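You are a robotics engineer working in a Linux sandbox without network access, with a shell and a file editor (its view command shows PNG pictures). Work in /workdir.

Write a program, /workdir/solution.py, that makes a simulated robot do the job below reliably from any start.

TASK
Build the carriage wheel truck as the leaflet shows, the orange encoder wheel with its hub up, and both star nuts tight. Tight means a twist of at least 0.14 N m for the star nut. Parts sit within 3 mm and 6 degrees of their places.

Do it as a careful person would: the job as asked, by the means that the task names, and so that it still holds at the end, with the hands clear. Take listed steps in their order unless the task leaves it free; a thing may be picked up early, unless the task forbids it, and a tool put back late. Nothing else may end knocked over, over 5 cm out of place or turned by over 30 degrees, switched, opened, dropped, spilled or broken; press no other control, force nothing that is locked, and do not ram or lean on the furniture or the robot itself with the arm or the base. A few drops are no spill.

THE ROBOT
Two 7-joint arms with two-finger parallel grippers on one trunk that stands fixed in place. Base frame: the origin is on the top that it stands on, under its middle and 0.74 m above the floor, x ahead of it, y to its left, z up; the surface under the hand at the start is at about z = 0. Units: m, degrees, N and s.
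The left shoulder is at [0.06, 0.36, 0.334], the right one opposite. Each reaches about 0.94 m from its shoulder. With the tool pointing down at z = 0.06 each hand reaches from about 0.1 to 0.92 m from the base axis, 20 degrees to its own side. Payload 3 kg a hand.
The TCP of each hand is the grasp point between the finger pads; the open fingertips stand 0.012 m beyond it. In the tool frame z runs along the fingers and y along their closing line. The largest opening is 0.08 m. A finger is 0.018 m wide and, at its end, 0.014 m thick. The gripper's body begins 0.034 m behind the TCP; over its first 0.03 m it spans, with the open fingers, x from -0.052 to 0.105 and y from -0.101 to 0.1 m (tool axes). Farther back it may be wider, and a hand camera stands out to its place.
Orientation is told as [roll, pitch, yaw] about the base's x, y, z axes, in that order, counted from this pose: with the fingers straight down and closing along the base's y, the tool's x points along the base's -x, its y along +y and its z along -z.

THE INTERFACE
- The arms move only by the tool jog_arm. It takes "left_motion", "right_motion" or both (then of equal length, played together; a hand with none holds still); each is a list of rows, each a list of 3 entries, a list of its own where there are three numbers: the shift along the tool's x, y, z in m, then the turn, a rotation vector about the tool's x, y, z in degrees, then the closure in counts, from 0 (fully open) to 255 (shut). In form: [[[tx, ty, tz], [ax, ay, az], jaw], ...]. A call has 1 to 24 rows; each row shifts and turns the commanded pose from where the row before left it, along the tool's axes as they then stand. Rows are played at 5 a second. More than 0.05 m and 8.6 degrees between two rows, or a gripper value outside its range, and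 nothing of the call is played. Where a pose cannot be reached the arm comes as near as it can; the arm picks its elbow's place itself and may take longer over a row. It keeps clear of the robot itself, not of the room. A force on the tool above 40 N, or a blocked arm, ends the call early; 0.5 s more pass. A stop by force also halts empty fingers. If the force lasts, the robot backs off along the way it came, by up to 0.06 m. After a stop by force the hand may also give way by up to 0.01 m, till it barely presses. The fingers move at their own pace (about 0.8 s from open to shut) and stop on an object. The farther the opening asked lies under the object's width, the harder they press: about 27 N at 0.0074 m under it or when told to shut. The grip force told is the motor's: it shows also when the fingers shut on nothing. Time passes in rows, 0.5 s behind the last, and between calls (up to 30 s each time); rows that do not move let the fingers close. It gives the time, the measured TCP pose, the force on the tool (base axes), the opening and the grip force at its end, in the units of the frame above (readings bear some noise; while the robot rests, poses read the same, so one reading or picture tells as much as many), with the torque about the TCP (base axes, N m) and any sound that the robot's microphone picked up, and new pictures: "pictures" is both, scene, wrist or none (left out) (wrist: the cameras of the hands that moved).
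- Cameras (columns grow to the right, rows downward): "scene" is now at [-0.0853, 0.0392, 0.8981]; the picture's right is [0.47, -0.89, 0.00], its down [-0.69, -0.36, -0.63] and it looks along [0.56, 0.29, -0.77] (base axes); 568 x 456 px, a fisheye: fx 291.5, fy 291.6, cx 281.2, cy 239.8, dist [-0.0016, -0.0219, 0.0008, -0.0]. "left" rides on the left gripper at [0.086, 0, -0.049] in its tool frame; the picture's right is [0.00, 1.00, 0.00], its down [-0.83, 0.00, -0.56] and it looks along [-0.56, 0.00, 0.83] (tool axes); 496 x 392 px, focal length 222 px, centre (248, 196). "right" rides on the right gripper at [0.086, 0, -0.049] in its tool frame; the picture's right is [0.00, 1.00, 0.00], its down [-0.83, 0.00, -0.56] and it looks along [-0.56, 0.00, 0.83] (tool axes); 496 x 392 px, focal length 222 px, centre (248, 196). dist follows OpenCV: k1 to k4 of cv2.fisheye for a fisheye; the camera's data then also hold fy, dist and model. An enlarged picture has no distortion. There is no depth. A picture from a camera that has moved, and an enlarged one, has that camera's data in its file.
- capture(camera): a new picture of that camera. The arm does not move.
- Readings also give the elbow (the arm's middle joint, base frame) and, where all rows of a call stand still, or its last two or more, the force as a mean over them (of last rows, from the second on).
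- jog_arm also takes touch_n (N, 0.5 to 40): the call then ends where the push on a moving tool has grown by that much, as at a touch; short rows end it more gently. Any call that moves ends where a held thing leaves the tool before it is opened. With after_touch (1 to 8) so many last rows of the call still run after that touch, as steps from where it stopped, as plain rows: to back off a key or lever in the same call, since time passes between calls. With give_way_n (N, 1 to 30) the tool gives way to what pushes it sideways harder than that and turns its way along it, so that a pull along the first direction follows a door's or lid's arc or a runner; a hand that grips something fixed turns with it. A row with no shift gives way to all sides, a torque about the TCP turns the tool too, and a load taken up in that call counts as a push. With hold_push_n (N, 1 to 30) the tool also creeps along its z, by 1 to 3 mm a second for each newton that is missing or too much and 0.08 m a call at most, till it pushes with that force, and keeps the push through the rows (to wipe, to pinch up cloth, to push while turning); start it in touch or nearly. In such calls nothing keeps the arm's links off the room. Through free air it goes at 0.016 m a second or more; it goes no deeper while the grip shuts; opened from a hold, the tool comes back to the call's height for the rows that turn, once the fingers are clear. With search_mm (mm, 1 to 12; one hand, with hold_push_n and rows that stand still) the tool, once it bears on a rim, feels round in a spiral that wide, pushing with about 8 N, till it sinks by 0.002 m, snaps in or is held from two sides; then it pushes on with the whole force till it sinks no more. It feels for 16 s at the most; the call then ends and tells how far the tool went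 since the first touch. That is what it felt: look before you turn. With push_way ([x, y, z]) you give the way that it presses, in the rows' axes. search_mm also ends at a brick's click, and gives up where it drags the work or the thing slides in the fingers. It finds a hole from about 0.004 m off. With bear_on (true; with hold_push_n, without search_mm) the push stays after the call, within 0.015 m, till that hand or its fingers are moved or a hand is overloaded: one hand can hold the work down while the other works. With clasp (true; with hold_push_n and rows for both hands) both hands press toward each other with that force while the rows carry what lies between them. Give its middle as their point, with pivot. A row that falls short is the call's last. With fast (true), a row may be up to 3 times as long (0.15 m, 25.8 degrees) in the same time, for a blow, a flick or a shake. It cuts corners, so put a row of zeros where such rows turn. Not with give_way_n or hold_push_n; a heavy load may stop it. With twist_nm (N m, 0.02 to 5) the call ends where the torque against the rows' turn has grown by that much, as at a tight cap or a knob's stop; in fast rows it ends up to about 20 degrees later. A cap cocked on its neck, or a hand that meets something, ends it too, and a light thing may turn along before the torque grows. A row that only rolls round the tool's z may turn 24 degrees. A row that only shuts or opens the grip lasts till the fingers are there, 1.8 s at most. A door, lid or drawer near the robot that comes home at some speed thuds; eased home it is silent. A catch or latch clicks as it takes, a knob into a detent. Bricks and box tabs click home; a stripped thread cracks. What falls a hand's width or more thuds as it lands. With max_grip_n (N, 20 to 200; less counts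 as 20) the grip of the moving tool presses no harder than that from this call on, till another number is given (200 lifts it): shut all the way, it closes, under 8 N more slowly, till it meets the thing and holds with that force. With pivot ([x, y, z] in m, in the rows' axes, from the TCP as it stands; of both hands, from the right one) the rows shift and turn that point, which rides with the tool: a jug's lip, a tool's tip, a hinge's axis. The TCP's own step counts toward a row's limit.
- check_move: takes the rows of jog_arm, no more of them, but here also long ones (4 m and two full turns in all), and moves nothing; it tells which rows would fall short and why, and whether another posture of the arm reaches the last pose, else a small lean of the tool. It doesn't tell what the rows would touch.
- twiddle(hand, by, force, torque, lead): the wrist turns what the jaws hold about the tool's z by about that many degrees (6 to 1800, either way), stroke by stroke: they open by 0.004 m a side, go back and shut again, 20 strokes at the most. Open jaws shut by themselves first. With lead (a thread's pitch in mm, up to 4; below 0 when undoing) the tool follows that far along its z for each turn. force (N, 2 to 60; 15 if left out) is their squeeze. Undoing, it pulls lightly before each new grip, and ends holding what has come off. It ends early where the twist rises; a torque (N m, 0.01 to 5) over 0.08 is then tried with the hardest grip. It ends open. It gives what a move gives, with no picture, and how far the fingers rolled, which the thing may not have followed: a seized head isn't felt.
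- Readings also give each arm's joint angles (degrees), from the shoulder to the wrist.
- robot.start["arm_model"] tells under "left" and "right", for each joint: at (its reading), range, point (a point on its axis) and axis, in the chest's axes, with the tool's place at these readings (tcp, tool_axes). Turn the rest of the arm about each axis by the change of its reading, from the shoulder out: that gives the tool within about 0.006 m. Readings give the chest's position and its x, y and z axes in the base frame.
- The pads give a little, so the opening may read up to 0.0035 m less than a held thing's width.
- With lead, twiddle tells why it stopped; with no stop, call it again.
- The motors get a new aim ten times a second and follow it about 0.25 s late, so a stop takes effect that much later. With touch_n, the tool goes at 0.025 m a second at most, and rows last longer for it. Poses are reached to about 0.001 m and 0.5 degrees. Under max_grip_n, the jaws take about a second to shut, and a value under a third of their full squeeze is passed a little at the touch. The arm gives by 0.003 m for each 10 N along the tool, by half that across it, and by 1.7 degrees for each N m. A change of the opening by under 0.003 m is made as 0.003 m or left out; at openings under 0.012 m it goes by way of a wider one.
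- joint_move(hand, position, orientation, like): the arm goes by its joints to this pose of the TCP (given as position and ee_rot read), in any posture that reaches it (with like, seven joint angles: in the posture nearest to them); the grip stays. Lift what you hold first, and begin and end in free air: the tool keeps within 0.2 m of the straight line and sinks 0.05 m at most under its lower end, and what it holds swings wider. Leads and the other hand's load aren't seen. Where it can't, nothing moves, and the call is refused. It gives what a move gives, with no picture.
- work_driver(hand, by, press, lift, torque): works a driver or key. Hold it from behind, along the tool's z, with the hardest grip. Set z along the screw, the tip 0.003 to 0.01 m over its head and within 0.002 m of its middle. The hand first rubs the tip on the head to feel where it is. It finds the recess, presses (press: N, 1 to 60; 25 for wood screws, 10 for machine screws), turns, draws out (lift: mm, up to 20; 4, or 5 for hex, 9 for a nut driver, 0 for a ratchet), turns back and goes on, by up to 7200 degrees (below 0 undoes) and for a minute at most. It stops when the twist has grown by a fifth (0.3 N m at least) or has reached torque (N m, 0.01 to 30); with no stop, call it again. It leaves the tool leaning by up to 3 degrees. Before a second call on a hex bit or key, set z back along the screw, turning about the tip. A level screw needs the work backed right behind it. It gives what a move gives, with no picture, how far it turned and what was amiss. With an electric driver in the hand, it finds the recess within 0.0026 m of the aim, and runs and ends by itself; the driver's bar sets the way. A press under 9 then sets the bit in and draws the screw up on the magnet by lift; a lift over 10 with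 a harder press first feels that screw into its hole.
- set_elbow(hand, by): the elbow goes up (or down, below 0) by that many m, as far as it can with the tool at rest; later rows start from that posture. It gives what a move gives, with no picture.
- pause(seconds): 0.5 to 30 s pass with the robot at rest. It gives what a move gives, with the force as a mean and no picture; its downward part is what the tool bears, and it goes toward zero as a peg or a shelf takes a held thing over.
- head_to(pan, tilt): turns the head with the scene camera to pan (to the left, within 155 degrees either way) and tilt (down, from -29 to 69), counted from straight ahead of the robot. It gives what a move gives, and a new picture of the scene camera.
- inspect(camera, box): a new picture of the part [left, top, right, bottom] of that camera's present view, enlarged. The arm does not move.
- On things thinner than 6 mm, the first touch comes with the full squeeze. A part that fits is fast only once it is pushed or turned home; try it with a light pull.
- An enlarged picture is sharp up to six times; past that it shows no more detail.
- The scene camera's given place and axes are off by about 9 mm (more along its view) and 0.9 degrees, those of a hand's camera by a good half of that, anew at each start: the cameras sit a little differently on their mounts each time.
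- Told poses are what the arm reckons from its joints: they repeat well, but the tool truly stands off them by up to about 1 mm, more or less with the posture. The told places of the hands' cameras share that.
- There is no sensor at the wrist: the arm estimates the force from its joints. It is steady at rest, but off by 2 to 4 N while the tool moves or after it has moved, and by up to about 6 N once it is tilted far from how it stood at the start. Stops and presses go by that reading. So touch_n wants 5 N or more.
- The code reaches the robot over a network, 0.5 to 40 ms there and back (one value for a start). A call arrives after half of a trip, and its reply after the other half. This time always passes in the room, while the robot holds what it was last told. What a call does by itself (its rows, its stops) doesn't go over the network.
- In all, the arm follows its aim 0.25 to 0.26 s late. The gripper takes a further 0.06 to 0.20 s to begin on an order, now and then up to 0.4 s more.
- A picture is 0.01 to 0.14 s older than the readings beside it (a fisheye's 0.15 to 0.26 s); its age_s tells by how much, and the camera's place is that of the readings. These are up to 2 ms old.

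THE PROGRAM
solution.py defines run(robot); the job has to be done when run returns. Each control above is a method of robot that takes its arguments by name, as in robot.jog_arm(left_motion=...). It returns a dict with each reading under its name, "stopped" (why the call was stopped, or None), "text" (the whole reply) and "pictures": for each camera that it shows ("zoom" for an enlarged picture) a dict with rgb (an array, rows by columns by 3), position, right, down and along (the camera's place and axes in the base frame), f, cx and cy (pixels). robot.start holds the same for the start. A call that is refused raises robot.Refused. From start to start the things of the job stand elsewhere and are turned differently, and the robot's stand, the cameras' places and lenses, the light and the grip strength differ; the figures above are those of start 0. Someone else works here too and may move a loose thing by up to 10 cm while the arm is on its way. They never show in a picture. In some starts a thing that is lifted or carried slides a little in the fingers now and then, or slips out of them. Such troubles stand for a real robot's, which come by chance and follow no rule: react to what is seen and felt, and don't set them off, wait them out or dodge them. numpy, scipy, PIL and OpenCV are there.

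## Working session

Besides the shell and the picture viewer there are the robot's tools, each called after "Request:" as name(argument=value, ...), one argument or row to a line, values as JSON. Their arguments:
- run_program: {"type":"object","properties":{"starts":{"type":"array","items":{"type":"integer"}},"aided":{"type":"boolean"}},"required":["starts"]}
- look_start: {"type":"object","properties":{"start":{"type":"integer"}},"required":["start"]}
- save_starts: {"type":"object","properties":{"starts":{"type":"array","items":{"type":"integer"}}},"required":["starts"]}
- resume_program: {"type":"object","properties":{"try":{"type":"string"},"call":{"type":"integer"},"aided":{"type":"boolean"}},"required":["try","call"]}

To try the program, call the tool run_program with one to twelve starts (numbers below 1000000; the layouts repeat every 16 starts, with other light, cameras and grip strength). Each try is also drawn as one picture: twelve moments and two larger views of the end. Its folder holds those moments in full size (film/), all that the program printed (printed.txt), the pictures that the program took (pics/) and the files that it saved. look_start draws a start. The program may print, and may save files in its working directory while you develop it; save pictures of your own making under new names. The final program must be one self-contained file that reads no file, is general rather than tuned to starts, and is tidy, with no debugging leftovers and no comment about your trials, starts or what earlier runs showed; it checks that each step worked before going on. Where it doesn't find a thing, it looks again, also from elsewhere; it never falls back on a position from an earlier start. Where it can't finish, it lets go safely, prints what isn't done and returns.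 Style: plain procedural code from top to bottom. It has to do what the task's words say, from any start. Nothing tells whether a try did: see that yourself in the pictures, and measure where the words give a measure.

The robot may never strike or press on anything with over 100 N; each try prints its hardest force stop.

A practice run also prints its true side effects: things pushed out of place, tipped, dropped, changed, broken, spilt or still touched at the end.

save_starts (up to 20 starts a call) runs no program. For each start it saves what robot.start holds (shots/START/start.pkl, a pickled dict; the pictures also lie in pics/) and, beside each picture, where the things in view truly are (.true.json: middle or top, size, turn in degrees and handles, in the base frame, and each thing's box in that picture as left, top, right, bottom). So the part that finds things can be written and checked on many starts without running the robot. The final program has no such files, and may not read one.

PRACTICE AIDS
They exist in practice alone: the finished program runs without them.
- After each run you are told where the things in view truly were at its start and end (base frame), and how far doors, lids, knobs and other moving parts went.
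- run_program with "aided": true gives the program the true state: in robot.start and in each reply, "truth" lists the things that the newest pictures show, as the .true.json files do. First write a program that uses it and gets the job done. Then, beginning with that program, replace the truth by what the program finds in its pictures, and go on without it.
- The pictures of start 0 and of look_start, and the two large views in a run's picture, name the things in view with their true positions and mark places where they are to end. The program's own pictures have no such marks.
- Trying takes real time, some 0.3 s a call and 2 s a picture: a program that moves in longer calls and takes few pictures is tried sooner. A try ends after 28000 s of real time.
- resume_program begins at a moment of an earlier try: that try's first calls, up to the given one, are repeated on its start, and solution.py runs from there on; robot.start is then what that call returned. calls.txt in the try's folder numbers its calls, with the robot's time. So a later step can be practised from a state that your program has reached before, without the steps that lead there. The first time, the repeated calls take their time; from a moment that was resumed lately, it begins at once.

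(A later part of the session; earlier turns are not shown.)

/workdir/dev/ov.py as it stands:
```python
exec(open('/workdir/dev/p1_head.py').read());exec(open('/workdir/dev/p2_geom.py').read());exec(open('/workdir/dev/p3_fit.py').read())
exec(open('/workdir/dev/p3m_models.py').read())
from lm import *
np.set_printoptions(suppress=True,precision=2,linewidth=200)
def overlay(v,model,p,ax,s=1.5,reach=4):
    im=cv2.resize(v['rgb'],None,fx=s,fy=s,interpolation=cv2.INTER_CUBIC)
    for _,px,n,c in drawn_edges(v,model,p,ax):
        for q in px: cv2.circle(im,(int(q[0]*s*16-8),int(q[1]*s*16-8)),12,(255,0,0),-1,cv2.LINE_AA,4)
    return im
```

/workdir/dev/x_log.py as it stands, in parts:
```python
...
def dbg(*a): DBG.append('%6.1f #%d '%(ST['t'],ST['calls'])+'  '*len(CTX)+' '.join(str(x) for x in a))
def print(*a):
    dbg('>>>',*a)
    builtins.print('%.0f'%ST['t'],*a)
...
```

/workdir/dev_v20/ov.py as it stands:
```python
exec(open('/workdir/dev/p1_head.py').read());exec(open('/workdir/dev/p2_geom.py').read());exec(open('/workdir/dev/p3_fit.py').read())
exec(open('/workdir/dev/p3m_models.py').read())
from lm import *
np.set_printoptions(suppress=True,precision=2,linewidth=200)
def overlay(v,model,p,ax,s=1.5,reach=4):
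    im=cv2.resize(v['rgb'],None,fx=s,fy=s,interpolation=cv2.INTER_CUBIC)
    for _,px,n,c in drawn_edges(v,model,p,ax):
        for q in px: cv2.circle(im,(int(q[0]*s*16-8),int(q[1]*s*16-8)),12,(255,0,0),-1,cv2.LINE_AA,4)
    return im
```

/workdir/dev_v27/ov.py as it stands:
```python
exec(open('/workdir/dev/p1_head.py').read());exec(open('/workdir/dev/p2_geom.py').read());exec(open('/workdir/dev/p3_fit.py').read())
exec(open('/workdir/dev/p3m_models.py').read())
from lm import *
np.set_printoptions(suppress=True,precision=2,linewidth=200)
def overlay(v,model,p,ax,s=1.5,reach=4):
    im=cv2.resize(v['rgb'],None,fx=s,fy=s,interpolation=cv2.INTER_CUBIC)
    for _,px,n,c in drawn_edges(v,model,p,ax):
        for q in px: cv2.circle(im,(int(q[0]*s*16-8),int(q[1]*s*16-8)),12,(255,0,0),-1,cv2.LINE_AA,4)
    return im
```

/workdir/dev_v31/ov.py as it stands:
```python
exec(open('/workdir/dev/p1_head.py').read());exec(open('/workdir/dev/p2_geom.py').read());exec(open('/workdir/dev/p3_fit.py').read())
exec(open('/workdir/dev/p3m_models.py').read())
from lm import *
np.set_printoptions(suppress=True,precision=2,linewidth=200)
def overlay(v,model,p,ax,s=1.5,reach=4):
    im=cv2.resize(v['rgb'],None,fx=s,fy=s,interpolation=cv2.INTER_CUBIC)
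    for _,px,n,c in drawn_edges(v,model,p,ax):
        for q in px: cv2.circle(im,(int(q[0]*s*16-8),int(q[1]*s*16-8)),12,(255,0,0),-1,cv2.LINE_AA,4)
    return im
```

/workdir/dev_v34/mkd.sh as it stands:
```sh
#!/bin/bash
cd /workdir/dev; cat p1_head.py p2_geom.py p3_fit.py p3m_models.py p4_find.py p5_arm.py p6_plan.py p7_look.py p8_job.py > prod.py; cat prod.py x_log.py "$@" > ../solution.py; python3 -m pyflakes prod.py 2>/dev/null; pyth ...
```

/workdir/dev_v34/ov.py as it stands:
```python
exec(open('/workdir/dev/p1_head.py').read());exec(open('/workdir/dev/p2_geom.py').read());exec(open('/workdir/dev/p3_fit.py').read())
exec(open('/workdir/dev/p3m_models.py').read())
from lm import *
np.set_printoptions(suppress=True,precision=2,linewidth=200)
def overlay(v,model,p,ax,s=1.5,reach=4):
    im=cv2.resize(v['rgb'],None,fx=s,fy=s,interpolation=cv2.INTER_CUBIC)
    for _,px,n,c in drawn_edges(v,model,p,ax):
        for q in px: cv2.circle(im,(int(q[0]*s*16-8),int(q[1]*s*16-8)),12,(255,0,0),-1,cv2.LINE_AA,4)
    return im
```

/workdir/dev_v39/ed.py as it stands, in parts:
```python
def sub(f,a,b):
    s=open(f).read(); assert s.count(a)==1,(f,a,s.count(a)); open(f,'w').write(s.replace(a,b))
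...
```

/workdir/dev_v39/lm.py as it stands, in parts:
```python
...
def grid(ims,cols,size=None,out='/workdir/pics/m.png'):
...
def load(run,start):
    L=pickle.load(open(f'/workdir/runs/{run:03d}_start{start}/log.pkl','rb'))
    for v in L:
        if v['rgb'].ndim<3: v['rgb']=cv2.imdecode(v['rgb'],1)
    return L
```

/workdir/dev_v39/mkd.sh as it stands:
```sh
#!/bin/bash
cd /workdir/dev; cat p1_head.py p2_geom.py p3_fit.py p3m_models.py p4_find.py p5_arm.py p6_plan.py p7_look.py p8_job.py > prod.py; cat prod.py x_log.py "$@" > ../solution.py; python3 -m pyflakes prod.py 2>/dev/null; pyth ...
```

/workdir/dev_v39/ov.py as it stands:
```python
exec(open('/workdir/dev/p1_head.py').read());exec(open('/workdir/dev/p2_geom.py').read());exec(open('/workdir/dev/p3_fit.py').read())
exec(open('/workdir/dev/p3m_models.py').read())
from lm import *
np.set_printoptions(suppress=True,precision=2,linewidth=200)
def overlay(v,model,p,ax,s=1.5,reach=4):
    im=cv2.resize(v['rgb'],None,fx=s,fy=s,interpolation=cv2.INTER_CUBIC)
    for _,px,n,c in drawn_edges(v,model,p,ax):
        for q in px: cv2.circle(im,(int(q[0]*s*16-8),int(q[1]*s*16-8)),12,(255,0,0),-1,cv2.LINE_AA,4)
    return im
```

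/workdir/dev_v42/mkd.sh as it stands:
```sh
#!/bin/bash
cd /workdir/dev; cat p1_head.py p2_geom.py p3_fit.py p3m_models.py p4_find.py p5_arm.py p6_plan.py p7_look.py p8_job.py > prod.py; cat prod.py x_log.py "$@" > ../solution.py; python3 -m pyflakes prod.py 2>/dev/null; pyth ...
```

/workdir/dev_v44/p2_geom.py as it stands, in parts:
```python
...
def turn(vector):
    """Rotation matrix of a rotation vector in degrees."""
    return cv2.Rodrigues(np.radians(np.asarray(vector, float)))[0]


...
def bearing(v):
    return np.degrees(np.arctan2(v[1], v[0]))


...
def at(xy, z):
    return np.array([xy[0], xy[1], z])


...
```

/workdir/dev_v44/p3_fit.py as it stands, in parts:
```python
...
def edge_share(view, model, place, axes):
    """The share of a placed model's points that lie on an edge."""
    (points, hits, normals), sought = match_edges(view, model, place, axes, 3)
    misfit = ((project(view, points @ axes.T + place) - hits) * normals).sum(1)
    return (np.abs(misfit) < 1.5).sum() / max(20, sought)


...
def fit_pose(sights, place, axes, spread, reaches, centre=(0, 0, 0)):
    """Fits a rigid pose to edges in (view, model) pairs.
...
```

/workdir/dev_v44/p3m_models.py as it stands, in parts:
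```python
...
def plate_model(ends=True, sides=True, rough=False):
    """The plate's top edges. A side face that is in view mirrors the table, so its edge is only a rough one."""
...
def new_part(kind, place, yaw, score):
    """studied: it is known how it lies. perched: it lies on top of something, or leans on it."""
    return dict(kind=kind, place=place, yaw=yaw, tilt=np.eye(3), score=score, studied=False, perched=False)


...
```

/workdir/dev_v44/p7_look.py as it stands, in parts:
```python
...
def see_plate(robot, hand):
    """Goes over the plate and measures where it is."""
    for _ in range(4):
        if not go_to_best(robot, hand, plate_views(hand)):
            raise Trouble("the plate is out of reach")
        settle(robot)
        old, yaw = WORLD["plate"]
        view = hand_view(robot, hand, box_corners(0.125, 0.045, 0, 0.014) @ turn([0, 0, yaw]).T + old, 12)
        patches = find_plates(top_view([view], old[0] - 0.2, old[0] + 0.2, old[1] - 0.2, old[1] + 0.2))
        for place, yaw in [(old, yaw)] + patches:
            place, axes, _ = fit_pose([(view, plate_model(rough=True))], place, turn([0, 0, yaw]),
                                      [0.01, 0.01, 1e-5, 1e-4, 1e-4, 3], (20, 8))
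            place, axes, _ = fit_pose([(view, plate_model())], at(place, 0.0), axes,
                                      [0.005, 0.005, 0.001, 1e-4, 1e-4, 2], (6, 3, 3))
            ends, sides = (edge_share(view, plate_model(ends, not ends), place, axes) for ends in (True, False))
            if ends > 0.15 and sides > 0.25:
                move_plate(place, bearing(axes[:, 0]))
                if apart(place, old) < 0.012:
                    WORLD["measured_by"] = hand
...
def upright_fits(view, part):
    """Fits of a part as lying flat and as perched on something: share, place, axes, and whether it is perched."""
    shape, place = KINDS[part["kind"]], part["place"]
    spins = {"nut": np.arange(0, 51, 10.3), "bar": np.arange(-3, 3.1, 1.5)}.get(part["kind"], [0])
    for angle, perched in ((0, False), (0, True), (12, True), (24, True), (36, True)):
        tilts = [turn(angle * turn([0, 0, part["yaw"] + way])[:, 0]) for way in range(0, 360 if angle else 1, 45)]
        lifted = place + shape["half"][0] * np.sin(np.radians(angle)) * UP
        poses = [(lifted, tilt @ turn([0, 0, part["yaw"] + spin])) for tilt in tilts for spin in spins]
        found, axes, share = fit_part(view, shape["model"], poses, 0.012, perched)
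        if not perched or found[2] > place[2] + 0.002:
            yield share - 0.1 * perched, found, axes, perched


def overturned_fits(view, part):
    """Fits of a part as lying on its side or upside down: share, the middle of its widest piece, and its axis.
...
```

```bash
cd /workdir/dev; python3 - <<'E'
exec(open('ov.py').read())
L=load(59,5006)
ims=[]
for i in (3,6,9,12,16,17):
    v=L[i]; print(i,v['tag'],[('%.2f'%f[2],(f[0]*1000).round(1),round(bearing(f[1][:,0]),1)) for f in v['fits']])
    im=overlay(v,plate_model(),*v['fits'][-1][:2]) if v['fits'] else v['rgb']; ims.append(im)
L=load(59,5003)
for i in (67,87,88):
    v=L[i]; ims.append(overlay(v,spacer_model,*v['fits'][4][:2]))
grid(ims,3,520)
E
```

```text
3 see_plate [('0.49', array([209.1,  15.5,   0. ]), np.float64(18.4)), ('0.45', array([209.1,  15.4,   0. ]), np.float64(18.6))]
6 see_plate [('0.27', array([213.4,  17.1,   0. ]), np.float64(18.3)), ('0.50', array([213.6,  17. ,  -0.1]), np.float64(18.4))]
9 see_plate [('0.47', array([212.3,  16.6,   0. ]), np.float64(18.4)), ('0.47', array([208.7,  15.4,   0.1]), np.float64(18.5))]
12 see_plate [('0.42', array([216.2,  18.1,   0. ]), np.float64(18.3)), ('0.51', array([216.4,  18. ,  -0. ]), np.float64(18.5)), ('0.80', array([200.9,  12.9,   0. ]), np.float64(18.4)), ('0.82', array([200.8,  12.8,   0.4]), np.float64(18.5))]
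16 see_plate [('0.54', array([209.6,  15.3,  -0. ]), np.float64(18.5)), ('0.54', array([209.3,  15.2,  -0.3]), np.float64(18.5)), ('0.83', array([201.5,  12.6,   0. ]), np.float64(18.5)), ('0.83', array([201.5,  12.6,   0.2]), np.float64(18.5))]
17 see_plate [('0.81', array([201.4,  12.6,   0.2]), np.float64(18.5)), ('0.80', array([201.4,  12.6,   0.2]), np.float64(18.5))]
```

View /workdir/pics/m.png

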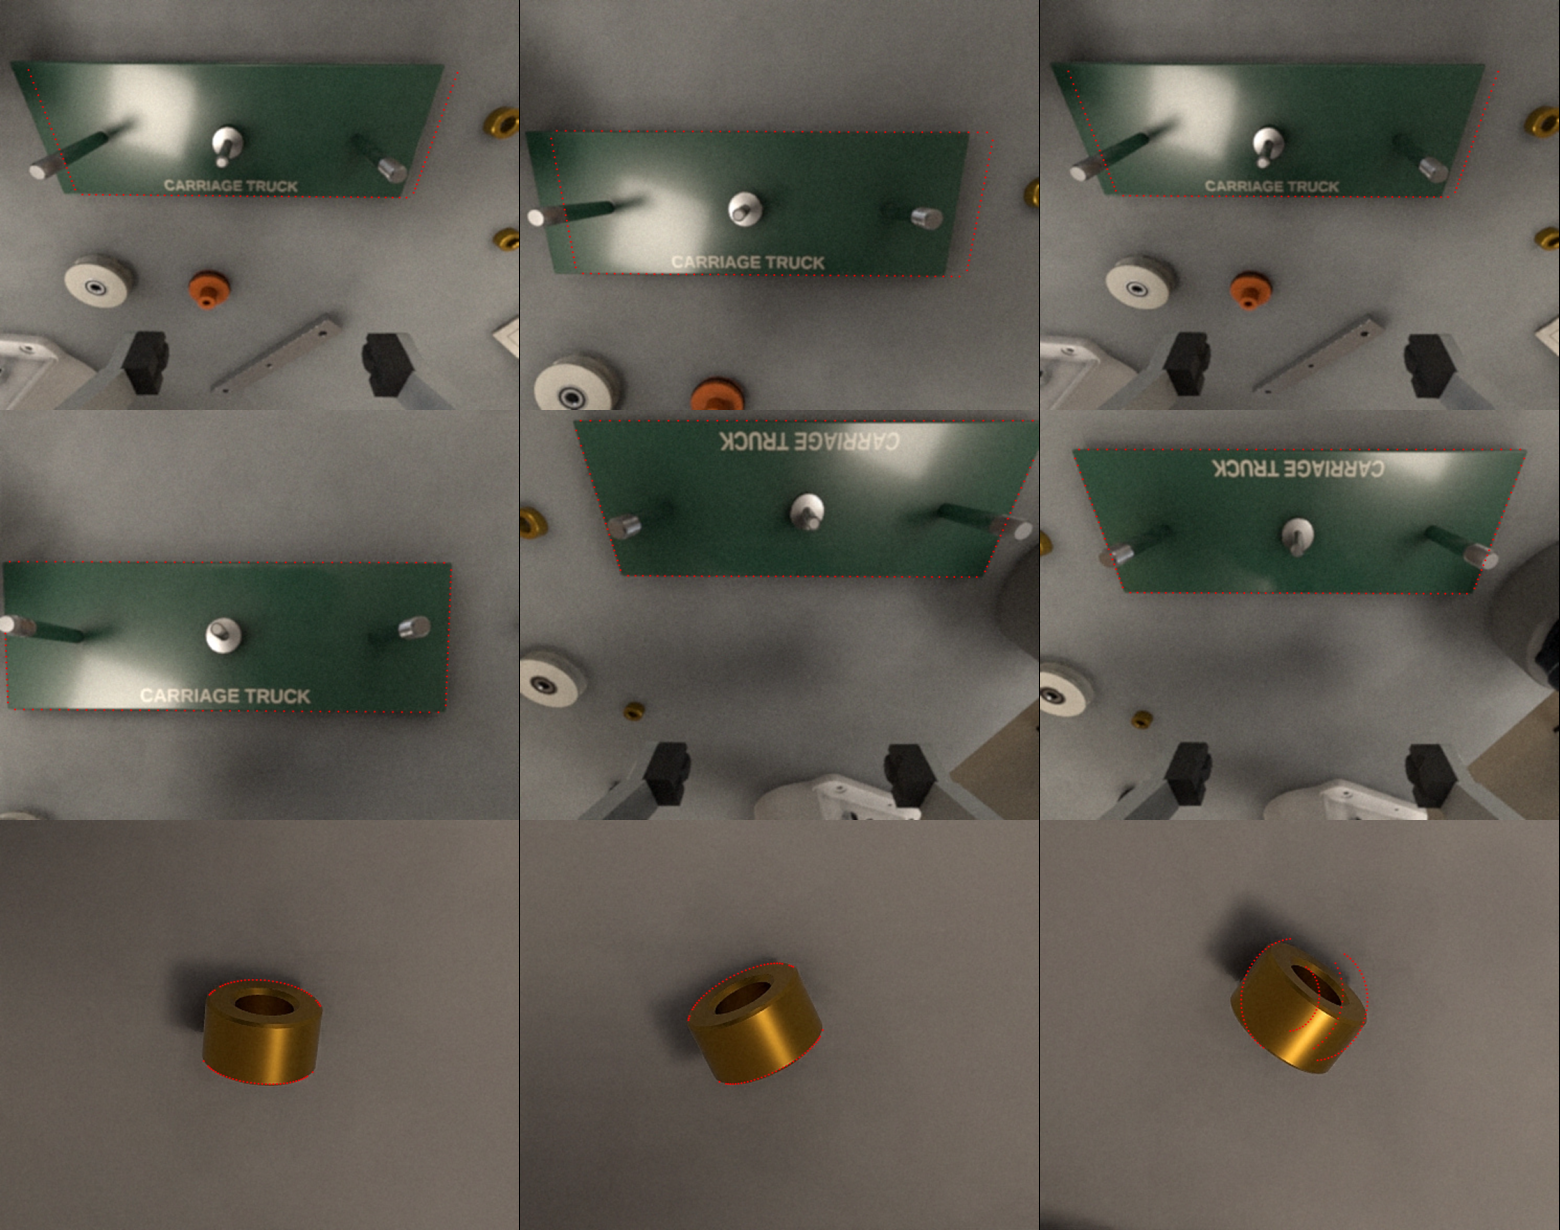

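```bash
cd /workdir/dev; export OMP_NUM_THREADS=1; python3 - <<'E'
exec(open('ov.py').read())
L=load(59,5006)
for i in (3,6,9,13):
    view=L[i]; old,yaw0=view['plate']; print(i,view['tag'],old*1000,yaw0)
    for d in (0,-0.012,0.012,-0.024,0.024):
        place,yaw=old+turn([0,0,yaw0])[:,0]*d,yaw0
        place, axes, _ = fit_pose([(view, plate_model(rough=True))], place, turn([0, 0, yaw]),[0.01, 0.01, 1e-5, 1e-4, 1e-4, 3], (20, 8))
        place, axes, _ = fit_pose([(view, plate_model())], at(place, 0.0), axes,[0.005, 0.005, 0.001, 1e-4, 1e-4, 2], (6, 3, 3))
        print('  ',d,(place*1000).round(1),[round(edge_share(view, plate_model(ends, not ends), place, axes),2) for ends in (True, False)])
L=load(59,5003)
for i,p in ((67,(503,-227.4,0)),(87,(503,-224,0)),(88,(503,-224,0)),(68,(484,51.6,0))):
    v=L[i]; part=new_part('spacer',np.array(p)/1000,0,3)
    print(i,[(round(f[0],2),round(np.degrees(np.arccos(min(1,f[2][2,2]))))) for f in upright_fits(v,part)],[round(f[0],2) for f in overturned_fits(v,part)])
E
grep -h "studied" ../runs/0[345]*/dbg.txt | grep True | sed 's/  */ /g' | cut -c1-120 | tail -40
```

```text
3 see_plate [213.5  29.    0. ] 18.434952
   0 [209.1  15.3   0. ] [np.float64(0.04), np.float64(0.9)]
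   -0.012 [200.9  12.8   0.5] [np.float64(0.81), np.float64(0.88)]
   0.012 [235.  24.   0.] [np.float64(0.02), np.float64(0.73)]
   -0.024 [200.9  12.8   0.5] [np.float64(0.81), np.float64(0.88)]
   0.024 [240.6  25.8   0. ] [np.float64(0.04), np.float64(0.71)]
6 see_plate [213.5  29.    0. ] 18.434952
   0 [213.3  16.9   0.1] [np.float64(0.06), np.float64(0.75)]
   -0.012 [201.   12.8   0.5] [np.float64(0.88), np.float64(0.79)]
   0.012 [228.2  21.9   0.1] [np.float64(0.0), np.float64(0.73)]
   -0.024 [201.   12.8   0.5] [np.float64(0.88), np.float64(0.79)]
   0.024 [241.4  26.3   0. ] [np.float64(0.03), np.float64(0.69)]
9 see_plate [213.5  29.    0. ] 18.434952
   0 [209.   15.3   0. ] [np.float64(0.04), np.float64(0.9)]
   -0.012 [200.7  12.7   0.4] [np.float64(0.83), np.float64(0.94)]
   0.012 [240.3  25.8   0. ] [np.float64(0.04), np.float64(0.77)]
   -0.024 [200.7  12.7   0.4] [np.float64(0.83), np.float64(0.94)]
   0.024 [240.3  25.8   0. ] [np.float64(0.04), np.float64(0.77)]
13 see_plate [213.2  28.9   0. ] 18.434952
   0 [213.8  17.3  -0. ] [np.float64(0.04), np.float64(0.74)]
   -0.012 [201.   13.1   0.3] [np.float64(0.88), np.float64(0.77)]
   0.012 [227.5  21.9  -0.1] [np.float64(0.0), np.float64(0.72)]
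   -0.024 [201.   13.1   0.3] [np.float64(0.88), np.float64(0.77)]
   0.024 [239.3  25.8  -0.2] [np.float64(0.0), np.float64(0.69)]
 225.0 #239 studied wheel [239.56 24.7 9.37] up [-0.38 0.01 0.92] True v48 0.58 0.77 0.98 0.98 0.65
 300.9 #311 studied wheel [217.65 -15.13 6.89] up [-0.21 -0.17 0.96] True v59 0.42 0.98 0.98 0.98 0.98
1179.7 #1042 studied spacer [459.34 76.18 3. ] up [-0.59 0.03 0.81] True v211 0.35 0.62 0.44 1.00 1.00
 688.4 #776 studied bar [342.39 59.51 27.37] up [ 0.22 -0.12 0.97] True v141 0.54 0.82 0.94 0.62 0.61
 457.1 #484 studied spacer [234.05 -68.78 7.54] up [0.02 0.03 1. ] True v99 0.72 0.91 0.92 0.73 0.55
 690.9 #640 studied encoder [ 267.9 -175.2 13.79] up [ 0.01 -0. 1. ] True v81 0.37 0.82 0.82 0.51 0.42
 85.7 #86 studied spacer [245.82 -11.34 5.28] up [ 0.55 -0.59 0.59] True v16 0.18 0.24 0.25 0.21 1.00
 358.6 #366 studied spacer [386.57 47.3 7.04] up [ 0.01 -0.01 1. ] True v78 0.46 0.65 0.65 0.66 0.54
 380.1 #383 studied spacer [386.84 46.23 9.1 ] up [-0. 0. 1.] True v79 0.44 0.84 0.84 0.84 0.44
 422.0 #414 studied spacer [386.68 46.2 8.77] up [-0. 0. 1.] True v83 0.54 0.86 0.87 0.87 0.90
 300.9 #319 studied spacer [480.57 54.81 2.87] up [ 0.8 -0.02 0.6 ] True v59 0.21 0.25 0.30 0.25 0.94
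 338.5 #355 studied spacer [ 499.86 -229.78 4.67] up [0.54 0.43 0.73] True v67 0.19 0.22 0.29 0.35 1.00
 459.0 #470 studied spacer [ 499.86 -230.64 5.77] up [0.49 0.58 0.65] True v87 0.23 0.20 0.19 0.26 1.00Traceback (most recent call last):
  File "<stdin>", line 13, in <module>
NameError: name 'upright_fits' is not defined
```

```bash
cd /workdir/dev; export OMP_NUM_THREADS=1; grep -H "studied spacer" ../runs/0[345]*/dbg.txt | grep True | sed 's/  */ /g' | cut -c1-150; python3 - <<'E'
exec(open('ov.py').read())
exec(open('prod.py').read())
import glob,re
for f in sorted(glob.glob('/workdir/runs/0[345]*/dbg.txt')):
    rows=[re.search(r'fits spacer \[([^\]]*)\] v(\d+)',l) for l in open(f)]
    rows=[r for r in rows if r]
    if not rows: continue
    run,start=map(int,re.findall(r'(\d+)_start(\d+)',f)[0]); L=load(run,start)
    for r in rows:
        v=L[int(r[2])]; part=new_part('spacer',np.array(r[1].split(),float)/1000,0,3)
        u=max(upright_fits(v,part),key=first)
        print(run,start,r[2],'up %.2f tilt %d'%(u[0],np.degrees(np.arccos(min(1,u[2][2,2])))),u[3],'rival',[round(float(f[0]),2) for f in overturned_fits(v,part)],flush=True)
E
```

```text
../runs/030_start39/dbg.txt:1179.7 #1042 studied spacer [459.34 76.18 3. ] up [-0.59 0.03 0.81] True v211 0.35 0.62 0.44 1.00 1.00
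../runs/030_start45/dbg.txt: 457.1 #484 studied spacer [234.05 -68.78 7.54] up [0.02 0.03 1. ] True v99 0.72 0.91 0.92 0.73 0.55
../runs/037_start90/dbg.txt: 85.7 #86 studied spacer [245.82 -11.34 5.28] up [ 0.55 -0.59 0.59] True v16 0.18 0.24 0.25 0.21 1.00
../runs/058_start191/dbg.txt: 358.6 #366 studied spacer [386.57 47.3 7.04] up [ 0.01 -0.01 1. ] True v78 0.46 0.65 0.65 0.66 0.54
../runs/058_start191/dbg.txt: 380.1 #383 studied spacer [386.84 46.23 9.1 ] up [-0. 0. 1.] True v79 0.44 0.84 0.84 0.84 0.44
../runs/058_start191/dbg.txt: 422.0 #414 studied spacer [386.68 46.2 8.77] up [-0. 0. 1.] True v83 0.54 0.86 0.87 0.87 0.90
../runs/059_start5003/dbg.txt: 300.9 #319 studied spacer [480.57 54.81 2.87] up [ 0.8 -0.02 0.6 ] True v59 0.21 0.25 0.30 0.25 0.94
../runs/059_start5003/dbg.txt: 338.5 #355 studied spacer [ 499.86 -229.78 4.67] up [0.54 0.43 0.73] True v67 0.19 0.22 0.29 0.35 1.00
../runs/059_start5003/dbg.txt: 459.0 #470 studied spacer [ 499.86 -230.64 5.77] up [0.49 0.58 0.65] True v87 0.23 0.20 0.19 0.26 1.00
34 48 103 up 0.88 tilt 0 False rival [0.17]
34 48 104 up 0.89 tilt 0 False rival [0.28]
34 48 105 up 0.76 tilt 0 False rival [0.38]
34 48 106 up 0.94 tilt 0 False rival [0.14]
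34 48 107 up 0.79 tilt 0 False rival [0.14]
34 48 108 up 0.93 tilt 0 False rival [0.36]
34 50 86 up 0.22 tilt 34 True rival [0.5]
34 50 89 up 0.92 tilt 0 False rival [0.27]
34 50 90 up 0.90 tilt 0 False rival [0.17]
34 50 91 up 0.99 tilt 0 False rival [0.24]
34 50 92 up 0.64 tilt 0 False rival [0.14]
34 53 127 up 0.92 tilt 0 False rival [0.29]
34 53 128 up 0.95 tilt 0 False rival [0.24]
34 53 129 up 0.23 tilt 30 True rival [0.67]
34 53 132 up 0.96 tilt 0 False rival [0.27]
34 53 133 up 0.93 tilt 0 False rival [0.24]
34 53 134 up 0.92 tilt 0 False rival [0.33]
34 55 89 up 0.75 tilt 0 False rival [0.25]
34 55 90 up 0.91 tilt 0 False rival [0.34]
34 55 91 up 0.16 tilt 33 True rival [0.55]
34 55 94 up 0.96 tilt 0 False rival [0.26]
34 55 95 up 0.91 tilt 0 False rival [0.3]
34 55 96 up 0.96 tilt 0 False rival [0.18]
36 72 27 up 1.00 tilt 0 False rival [0.09]
36 72 28 up 0.85 tilt 0 False rival [0.22]
36 72 29 up 0.87 tilt 0 False rival [0.28]
36 72 71 up 0.82 tilt 0 False rival [0.18]
37 90 13 up 0.79 tilt 0 False rival [0.1]
37 90 14 up 0.74 tilt 0 False rival [0.09]
37 90 15 up 0.92 tilt 0 False rival [0.23]
37 90 16 up 0.89 tilt 53 True rival [0.63]
37 90 28 up 0.21 tilt 38 True rival [0.55]
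37 90 34 up 0.95 tilt 0 False rival [0.28]
37 90 82 up 0.64 tilt 0 False rival [0.12]
46 111 10 up 0.91 tilt 0 False rival [0.3]
46 111 14 up 0.91 tilt 0 False rival [0.23]
46 111 15 up 0.96 tilt 0 False rival [0.34]
46 111 16 up 0.76 tilt 0 False rival [0.3]
46 111 32 up 1.00 tilt 0 False rival [0.39]
46 114 58 up 0.86 tilt 0 False rival [0.1]
46 114 59 up 0.88 tilt 0 False rival [0.3]
46 124 11 up 0.87 tilt 0 False rival [0.34]
46 124 12 up 0.77 tilt 0 False rival [0.12]
46 124 16 up 0.93 tilt 0 False rival [0.3]
46 124 17 up 0.89 tilt 0 False rival [0.18]
46 124 29 up 1.00 tilt 0 False rival [0.29]
46 124 64 up 0.91 tilt 0 False rival [0.29]
46 124 82 up 0.71 tilt 0 False rival [0.12]
52 122 22 up 0.78 tilt 0 False rival [0.09]
52 122 23 up 0.81 tilt 0 False rival [0.3]
52 122 24 up 0.73 tilt 0 False rival [0.1]
52 122 55 up 0.77 tilt 0 False rival [0.14]
52 122 70 up 0.71 tilt 0 False rival [0.14]
57 170 12 up 0.82 tilt 0 False rival [0.33]
57 170 13 up 0.94 tilt 0 False rival [0.32]
57 170 14 up 0.71 tilt 0 False rival [0.12]
57 170 15 up 0.58 tilt 0 False rival [0.09]
57 170 63 up 0.83 tilt 0 False rival [0.1]
57 170 77 up 0.89 tilt 0 False rival [0.15]
58 191 13 up 0.89 tilt 0 False rival [0.23]
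58 191 14 up 0.93 tilt 0 False rival [0.27]
58 191 15 up 0.93 tilt 0 False rival [0.29]
58 191 16 up 0.88 tilt 0 False rival [0.19]
58 191 28 up 0.96 tilt 0 False rival [0.23]
58 191 78 up 0.54 tilt 0 True rival [0.27]
58 191 79 up 0.74 tilt 0 True rival [0.26]
58 191 83 up 0.76 tilt 0 True rival [0.26]
59 5003 58 up 0.77 tilt 0 False rival [0.15]
59 5003 59 up 0.84 tilt 52 True rival [0.52]
59 5003 67 up 0.90 tilt 43 True rival [0.62]
59 5003 68 up 0.25 tilt 36 True rival [0.53]
59 5003 71 up 0.92 tilt 0 False rival [0.28]
59 5003 87 up 0.90 tilt 49 True rival [0.52]
59 5003 88 up 0.18 tilt 0 False rival [0.55]
59 5003 91 up 0.98 tilt 0 False rival [0.26]
```

```bash
cd /workdir/dev; cat > e63.py <<'E'
from ed import *
sub('p7_look.py','if not perched or found[2] > place[2] + 0.002:','if not perched or (found[2] > place[2] + 0.002 and axes[2, 2] > 0.77):')
sub('p7_look.py','''        for place, yaw in [(old, yaw)] + patches:
''','''        beside = [(old + way * turn([0, 0, yaw])[:, 0], yaw) for way in (-0.018, 0.018)]
        for place, yaw in [(old, yaw)] + patches + beside:
''')
E
PYTHONPATH=. python3 e63.py; ./mkd.sh
```

```text
1906 prod.py
```

Request:
run_program(
  starts=[5003,5006,5013,5014,5015,5016,5017,5018,5019,5020,5021,5023],
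)

```text
start 5003: the program ran to its end; ended at 1287 s after 1108 calls; force stops 0; side effects: none; picture: runs/060_start5003/film.png
truly, at the start (base frame, m): truck plate middle [0.258, 0.038, 0.038], turned -94.0 degrees; brass spacer middle [0.366, -0.039, 0.005], turned 44.0 degrees; grooved wheel middle [0.113, 0.213, 0.009], turned 134.0 degrees; brass spacer middle [0.493, 0.041, 0.005], turned -111.0 degrees; brass spacer middle [0.553, -0.241, 0.005], turned 118.0 degrees; grooved wheel middle [0.35, -0.243, 0.009], turned 60.0 degrees; encoder wheel middle [0.156, -0.09, 0.013], turned 41.0 degrees; keeper bar middle [0.434, 0.096, 0.005], turned 100.0 degrees; star nut middle [0.211, 0.208, 0.008], turned 91.0 degrees; star nut middle [0.439, -0.055, 0.008], turned 11.0 degrees; leaflet middle [0.648, 0.014, 0.133], turned -94.0 degrees
truly, at the end (base frame, m): truck plate middle [0.258, 0.037, 0.038], turned -94.0 degrees; grooved wheel middle [0.264, 0.117, 0.033], turned 117.0 degrees; brass spacer middle [0.265, 0.117, 0.047], turned -60.0 degrees; grooved wheel middle [0.252, -0.042, 0.033], turned 95.0 degrees; keeper bar middle [0.258, 0.037, 0.057], turned 86.0 degrees; star nut middle [0.252, -0.042, 0.071], turned 75.0 degrees; star nut middle [0.265, 0.117, 0.071], turned -7.0 degrees
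188 Trouble: the wheel has slipped out of the fingers.
241 Trouble: the wheel has slipped out of the fingers.
278 Trouble: the wheel has slipped out of the fingers.
380 Trouble: the spacer has slipped out of the fingers.
1288 The truck is built and both star nuts are tight.
real 1171 cpu 72 pics 191 checks 121 calls 1108 elbow 0.38

start 5006: the program ran to its end; ended at 991 s after 841 calls; force stops 0; side effects: none; picture: runs/060_start5006/film.png
truly, at the start (base frame, m): truck plate middle [0.201, 0.013, 0.038], turned 18.0 degrees; grooved wheel middle [0.362, 0.205, 0.009], turned -164.0 degrees; grooved wheel middle [0.124, -0.146, 0.009], turned 127.0 degrees; encoder wheel middle [0.22, -0.125, 0.013], turned 105.0 degrees; keeper bar middle [0.315, -0.219, 0.005], turned -114.0 degrees; star nut middle [0.3, 0.382, 0.008], turned 114.0 degrees; star nut middle [0.462, -0.194, 0.008], turned 175.0 degrees; leaflet middle [0.639, 0.105, 0.133], turned -96.0 degrees
truly, at the end (base frame, m): truck plate middle [0.201, 0.012, 0.038], turned 19.0 degrees; grooved wheel middle [0.126, -0.014, 0.033], turned 70.0 degrees; grooved wheel middle [0.276, 0.038, 0.033], turned 168.0 degrees; encoder wheel middle [0.201, 0.012, 0.039], turned 122.0 degrees; keeper bar middle [0.2, 0.012, 0.057], turned -161.0 degrees; star nut middle [0.277, 0.038, 0.071], turned -48.0 degrees; star nut middle [0.125, -0.014, 0.071], turned 150.0 degrees
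398 Trouble: the nut is no longer there.
991 The truck is built and both star nuts are tight.
real 1006 cpu 43 pics 157 checks 72 calls 841 elbow 0.48

start 5013: the program ran to its end; ended at 1121 s after 946 calls; force stops 0; side effects: none; picture: runs/060_start5013/film.png
truly, at the start (base frame, m): truck plate middle [0.239, -0.049, 0.038], turned 91.0 degrees; grooved wheel middle [0.497, 0.137, 0.009], turned -36.0 degrees; brass spacer middle [0.381, -0.211, 0.005], turned 86.0 degrees; grooved wheel middle [0.281, -0.25, 0.009], turned 2.0 degrees; encoder wheel middle [0.409, -0.309, 0.013], turned -125.0 degrees; keeper bar middle [0.404, -0.019, 0.005], turned -89.0 degrees; star nut middle [0.3, 0.252, 0.008], turned -88.0 degrees; star nut middle [0.44, -0.191, 0.008], turned -120.0 degrees; leaflet middle [0.615, -0.153, 0.133], turned -79.0 degrees
truly, at the end (base frame, m): truck plate middle [0.239, -0.049, 0.038], turned 91.0 degrees; grooved wheel middle [0.241, -0.129, 0.033], turned -79.0 degrees; grooved wheel middle [0.237, 0.032, 0.033], turned 23.0 degrees; encoder wheel middle [0.239, -0.049, 0.039], turned -71.0 degrees; keeper bar middle [0.239, -0.048, 0.057], turned -89.0 degrees; star nut middle [0.237, 0.031, 0.071], turned -91.0 degrees; star nut middle [0.241, -0.129, 0.071], turned 169.0 degrees; eyelet bar middle [0.42, 0.85, 0.014], turned -96.0 degrees
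50 Trouble: the spacer is no longer there.
1121 The truck is built and both star nuts are tight.
real 1066 cpu 53 pics 171 checks 74 calls 946 elbow 0.46

start 5014: the program ran to its end; ended at 1086 s after 898 calls; force stops 0; side effects: none; picture: runs/060_start5014/film.png
truly, at the start (base frame, m): truck plate middle [0.3, -0.072, 0.038], turned -90.0 degrees; brass spacer middle [0.449, -0.157, 0.005], turned -98.0 degrees; grooved wheel middle [0.288, 0.133, 0.009], turned -64.0 degrees; brass spacer middle [0.491, -0.171, 0.005], turned -114.0 degrees; brass spacer middle [0.399, -0.106, 0.005], turned 53.0 degrees; grooved wheel middle [0.188, -0.126, 0.009], turned -113.0 degrees; encoder wheel middle [0.29, -0.32, 0.013], turned -85.0 degrees; keeper bar middle [0.463, 0.165, 0.005], turned 101.0 degrees; star nut middle [0.204, 0.198, 0.008], turned 128.0 degrees; star nut middle [0.324, -0.399, 0.008], turned 58.0 degrees; leaflet middle [0.649, -0.022, 0.133], turned -85.0 degrees
truly, at the end (base frame, m): truck plate middle [0.296, -0.073, 0.038], turned -92.0 degrees; brass spacer middle [0.298, 0.007, 0.047], turned -116.0 degrees; grooved wheel middle [0.292, -0.154, 0.033], turned -48.0 degrees; grooved wheel middle [0.298, 0.007, 0.033], turned -171.0 degrees; keeper bar middle [0.296, -0.074, 0.057], turned 88.0 degrees; star nut middle [0.293, -0.153, 0.071], turned 107.0 degrees; star nut middle [0.299, 0.006, 0.071], turned 123.0 degrees; eyelet bar middle [0.42, 0.85, 0.014], turned -96.0 degrees
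757 Trouble: the nut is not seen in the middle of the fingers.
1086 The truck is built and both star nuts are tight.
real 1081 cpu 56 pics 161 checks 76 calls 898 elbow 0.41

start 5015: the program ran to its end; ended at 1041 s after 873 calls; force stops 0; side effects: none; picture: runs/060_start5015/film.png
truly, at the start (base frame, m): truck plate middle [0.267, 0.057, 0.038], turned -88.0 degrees; grooved wheel middle [0.405, 0.44, 0.009], turned 46.0 degrees; grooved wheel middle [0.169, -0.041, 0.009], turned -80.0 degrees; encoder wheel middle [0.305, -0.339, 0.013], turned 39.0 degrees; keeper bar middle [0.374, 0.037, 0.005], turned 73.0 degrees; star nut middle [0.406, 0.19, 0.008], turned -80.0 degrees; star nut middle [0.445, -0.21, 0.008], turned 177.0 degrees; leaflet middle [0.568, 0.163, 0.133], turned -95.0 degrees
truly, at the end (base frame, m): truck plate middle [0.267, 0.057, 0.038], turned -88.0 degrees; grooved wheel middle [0.264, 0.137, 0.033], turned -12.0 degrees; grooved wheel middle [0.27, -0.023, 0.033], turned -138.0 degrees; keeper bar middle [0.266, 0.056, 0.057], turned 92.0 degrees; star nut middle [0.263, 0.137, 0.071], turned -163.0 degrees; star nut middle [0.27, -0.023, 0.071], turned 165.0 degrees
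1041 The truck is built and both star nuts are tight.
real 1028 cpu 53 pics 161 checks 74 calls 873 elbow 0.38

start 5016: the program ran to its end; ended at 1035 s after 913 calls; force stops 0; side effects: none; picture: runs/060_start5016/film.png
truly, at the start (base frame, m): truck plate middle [0.3, 0.101, 0.038], turned -90.0 degrees; brass spacer middle [0.332, 0.319, 0.005], turned -84.0 degrees; grooved wheel middle [0.412, 0.187, 0.009], turned 69.0 degrees; grooved wheel middle [0.352, -0.199, 0.009], turned 165.0 degrees; encoder wheel middle [0.424, -0.01, 0.013], turned 16.0 degrees; keeper bar middle [0.088, 0.129, 0.005], turned -95.0 degrees; star nut middle [0.191, 0.119, 0.008], turned 143.0 degrees; star nut middle [0.229, -0.074, 0.008], turned -64.0 degrees; leaflet middle [0.624, 0.08, 0.133], turned -84.0 degrees
truly, at the end (base frame, m): truck plate middle [0.3, 0.101, 0.038], turned -90.0 degrees; grooved wheel middle [0.301, 0.021, 0.033], turned 10.0 degrees; grooved wheel middle [0.3, 0.18, 0.033], turned -171.0 degrees; encoder wheel middle [0.301, 0.101, 0.039], turned 77.0 degrees; keeper bar middle [0.3, 0.1, 0.057], turned -90.0 degrees; star nut middle [0.3, 0.181, 0.071], turned -151.0 degrees; star nut middle [0.3, 0.021, 0.071], turned -65.0 degrees
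212 Trouble: the spacer is no longer there.
1035 The truck is built and both star nuts are tight.
real 1020 cpu 42 pics 158 checks 91 calls 913 elbow 0.37

start 5017: the program ran to its end; ended at 1075 s after 904 calls; force stops 0; side effects: none; picture: runs/060_start5017/film.png
truly, at the start (base frame, m): truck plate middle [0.293, -0.056, 0.038], turned -87.0 degrees; brass spacer middle [0.191, 0.25, 0.005], turned 83.0 degrees; grooved wheel middle [0.4, -0.189, 0.009], turned 63.0 degrees; brass spacer middle [0.358, -0.303, 0.005], turned -142.0 degrees; grooved wheel middle [0.279, -0.496, 0.009], turned 156.0 degrees; encoder wheel middle [0.322, -0.231, 0.013], turned -11.0 degrees; keeper bar middle [0.423, -0.035, 0.005], turned -81.0 degrees; star nut middle [0.331, 0.298, 0.008], turned 11.0 degrees; star nut middle [0.298, -0.325, 0.008], turned 99.0 degrees; leaflet middle [0.614, -0.065, 0.133], turned -75.0 degrees
truly, at the end (base frame, m): truck plate middle [0.293, -0.056, 0.038], turned -88.0 degrees; grooved wheel middle [0.295, -0.136, 0.033], turned 107.0 degrees; grooved wheel middle [0.289, 0.023, 0.033], turned -129.0 degrees; keeper bar middle [0.292, -0.056, 0.057], turned -87.0 degrees; star nut middle [0.296, -0.136, 0.071], turned 1.0 degrees; star nut middle [0.289, 0.023, 0.071], turned 113.0 degrees
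1074 The truck is built and both star nuts are tight.
real 1028 cpu 51 pics 160 checks 72 calls 904 elbow 0.40

start 5018: the program ran to its end; ended at 969 s after 849 calls; force stops 0; side effects: none; picture: runs/060_start5018/film.png
truly, at the start (base frame, m): truck plate middle [0.341, 0.097, 0.038], turned -7.0 degrees; grooved wheel middle [0.416, 0.275, 0.009], turned -35.0 degrees; grooved wheel middle [0.224, -0.278, 0.009], turned -158.0 degrees; encoder wheel middle [0.106, 0.077, 0.013], turned -75.0 degrees; keeper bar middle [0.423, -0.078, 0.005], turned 75.0 degrees; star nut middle [0.346, 0.347, 0.008], turned -166.0 degrees; star nut middle [0.532, -0.121, 0.008], turned -126.0 degrees; leaflet middle [0.66, 0.209, 0.133], turned -92.0 degrees
truly, at the end (base frame, m): truck plate middle [0.34, 0.097, 0.038], turned -7.0 degrees; grooved wheel middle [0.419, 0.088, 0.033], turned -59.0 degrees; grooved wheel middle [0.261, 0.107, 0.033], turned -134.0 degrees; keeper bar middle [0.341, 0.098, 0.057], turned -7.0 degrees; star nut middle [0.261, 0.107, 0.071], turned -140.0 degrees; star nut middle [0.42, 0.088, 0.071], turned 169.0 degrees
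969 The truck is built and both star nuts are tight.
real 948 cpu 38 pics 149 checks 69 calls 849 elbow 0.43

start 5019: the program ran to its end; ended at 1056 s after 886 calls; force stops 0; side effects: none; picture: runs/060_start5019/film.png
truly, at the start (base frame, m): truck plate middle [0.258, 0.038, 0.038], turned -94.0 degrees; grooved wheel middle [0.113, 0.213, 0.009], turned 134.0 degrees; brass spacer middle [0.493, 0.041, 0.005], turned -111.0 degrees; brass spacer middle [0.553, -0.241, 0.005], turned 118.0 degrees; grooved wheel middle [0.35, -0.243, 0.009], turned 60.0 degrees; encoder wheel middle [0.156, -0.09, 0.013], turned 41.0 degrees; keeper bar middle [0.434, 0.096, 0.005], turned 100.0 degrees; star nut middle [0.211, 0.208, 0.008], turned 91.0 degrees; star nut middle [0.439, -0.055, 0.008], turned 11.0 degrees; leaflet middle [0.648, 0.014, 0.133], turned -94.0 degrees
truly, at the end (base frame, m): truck plate middle [0.259, 0.039, 0.038], turned -95.0 degrees; grooved wheel middle [0.266, 0.119, 0.033], turned -51.0 degrees; grooved wheel middle [0.252, -0.04, 0.033], turned 59.0 degrees; keeper bar middle [0.259, 0.039, 0.057], turned 85.0 degrees; star nut middle [0.252, -0.04, 0.071], turned 87.0 degrees; star nut middle [0.266, 0.119, 0.071], turned -9.0 degrees
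1056 The truck is built and both star nuts are tight.
real 1041 cpu 46 pics 153 checks 86 calls 886 elbow 0.36

start 5020: the program ran to its end; ended at 1047 s after 884 calls; force stops 0; side effects: none; picture: runs/060_start5020/film.png
truly, at the start (base frame, m): truck plate middle [0.339, 0.179, 0.038], turned -90.0 degrees; grooved wheel middle [0.321, -0.02, 0.009], turned -20.0 degrees; grooved wheel middle [0.373, -0.174, 0.009], turned 130.0 degrees; encoder wheel middle [0.265, -0.296, 0.013], turned 74.0 degrees; keeper bar middle [0.464, 0.173, 0.005], turned -94.0 degrees; star nut middle [0.382, 0.38, 0.008], turned -13.0 degrees; star nut middle [0.194, -0.137, 0.008], turned 176.0 degrees; leaflet middle [0.645, 0.145, 0.133], turned -92.0 degrees
truly, at the end (base frame, m): truck plate middle [0.338, 0.178, 0.038], turned -91.0 degrees; grooved wheel middle [0.337, 0.098, 0.033], turned -23.0 degrees; grooved wheel middle [0.339, 0.258, 0.033], turned 165.0 degrees; keeper bar middle [0.337, 0.178, 0.057], turned -91.0 degrees; star nut middle [0.336, 0.099, 0.071], turned -46.0 degrees; star nut middle [0.339, 0.258, 0.071], turned -171.0 degrees
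76 Trouble: the spacer is no longer there.
1047 The truck is built and both star nuts are tight.
real 1034 cpu 49 pics 160 checks 77 calls 884 elbow 0.38

start 5021: the program ran to its end; ended at 1038 s after 891 calls; force stops 0; side effects: none; picture: runs/060_start5021/film.png
truly, at the start (base frame, m): truck plate middle [0.27, -0.023, 0.038], turned -88.0 degrees; grooved wheel middle [0.387, 0.122, 0.009], turned -180.0 degrees; grooved wheel middle [0.154, 0.019, 0.009], turned -131.0 degrees; encoder wheel middle [0.398, -0.259, 0.013], turned -172.0 degrees; keeper bar middle [0.412, -0.064, 0.005], turned -77.0 degrees; star nut middle [0.307, 0.352, 0.008], turned 7.0 degrees; star nut middle [0.357, -0.42, 0.008], turned 146.0 degrees; leaflet middle [0.64, -0.038, 0.133], turned -90.0 degrees
truly, at the end (base frame, m): truck plate middle [0.269, -0.023, 0.038], turned -88.0 degrees; grooved wheel middle [0.271, -0.103, 0.033], turned 122.0 degrees; brass spacer middle [0.272, -0.104, 0.047], turned 132.0 degrees; grooved wheel middle [0.266, 0.056, 0.033], turned -82.0 degrees; encoder wheel middle [0.269, -0.023, 0.039], turned -130.0 degrees; keeper bar middle [0.268, -0.023, 0.057], turned -88.0 degrees; star nut middle [0.266, 0.057, 0.071], turned -1.0 degrees; star nut middle [0.271, -0.103, 0.071], turned -139.0 degrees
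126 Trouble: the wheel is no longer there.
1038 The truck is built and both star nuts are tight.
real 996 cpu 41 pics 166 checks 73 calls 891 elbow 0.38

start 5023: the program ran to its end; ended at 1080 s after 934 calls; force stops 0; side effects: none; picture: runs/060_start5023/film.png
truly, at the start (base frame, m): truck plate middle [0.295, 0.163, 0.038], turned -86.0 degrees; grooved wheel middle [0.128, 0.076, 0.009], turned 109.0 degrees; brass spacer middle [0.429, -0.048, 0.005], turned -101.0 degrees; grooved wheel middle [0.421, -0.241, 0.009], turned -76.0 degrees; encoder wheel middle [0.283, -0.085, 0.013], turned 116.0 degrees; keeper bar middle [0.403, 0.089, 0.005], turned -104.0 degrees; star nut middle [0.395, 0.344, 0.008], turned -48.0 degrees; star nut middle [0.124, -0.094, 0.008], turned 54.0 degrees; leaflet middle [0.609, 0.081, 0.133], turned -94.0 degrees
truly, at the end (base frame, m): truck plate middle [0.295, 0.164, 0.038], turned -86.0 degrees; grooved wheel middle [0.29, 0.244, 0.033], turned 126.0 degrees; grooved wheel middle [0.3, 0.084, 0.033], turned -65.0 degrees; encoder wheel middle [0.295, 0.164, 0.039], turned 130.0 degrees; keeper bar middle [0.295, 0.163, 0.057], turned -86.0 degrees; star nut middle [0.3, 0.084, 0.071], turned -108.0 degrees; star nut middle [0.29, 0.243, 0.071], turned -45.0 degrees
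33 Trouble: the spacer is no longer there.
1080 The truck is built and both star nuts are tight.
real 1059 cpu 51 pics 160 checks 71 calls 934 elbow 0.44
```

```bash
cd /workdir/dev; cat x_tight.py; grep -h -i "twist" ../runs/045_*/printed.txt | head -12
```

```text
def test_nut(robot,seat):
    hand,height,(_,start,end)=go_over_nut(robot,seat);arm=ARMS[hand]
    move(robot,hand,raised(start,start[2]+0.02));settle(robot)
    aim(robot,hand,np.zeros(3),start[:3]+0.018*UP,0.0004);shift(robot,hand,-0.018*UP,touch_n=9);settle(robot)
    def yaw():
        nut=new_part("nut",seat_place(seat),0.0,1.0);see_part(robot,hand,nut,0.003);return nut['yaw']
    def m(): return np.array(note(robot.pause(seconds=0.5))[hand+'_moment'])[2]
    def stroke(deg):
        out=[]
        for i in range(deg):
            jog(robot,hand,[[[0,0,0],(-UP@arm['axes']*2.0).tolist(),arm['jaw']]]);out.append(m())
        return np.array(out)
    free=stroke(3).mean();move(robot,hand,start);settle(robot)
    y0=yaw();grip(robot,hand,'nut',200);g=ST['last'][hand+'_finger_force'];ms=[]
    for i in range(20):
        ms.append(stroke(1)[0]-free)
        if ms[-1]>0.2: break
    set_jaws(robot,hand,open_width('nut'));move(robot,hand,start);settle(robot);y1=yaw()
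    print('TEST grip',g,'twist',np.round(ms,2),'nut turned %.1f'%wrap(y1-y0,STAR))
    rise(robot,hand,raised(arm['pose']))
_job=_run
def _run(robot):
    _job(robot)
    for seat in WORLD['seats'][-2:]: persist(robot,test_nut,seat)
    persist(robot,withdraw)
1121 TEST grip 35.3 twist [0.15 0.05 0.2 ] nut turned -0.1
1158 TEST grip 34.5 twist [0.57] nut turned -0.1
```

```bash
cd /workdir/dev; ./mkd.sh x_tight.py
```

```text
1906 prod.py
```

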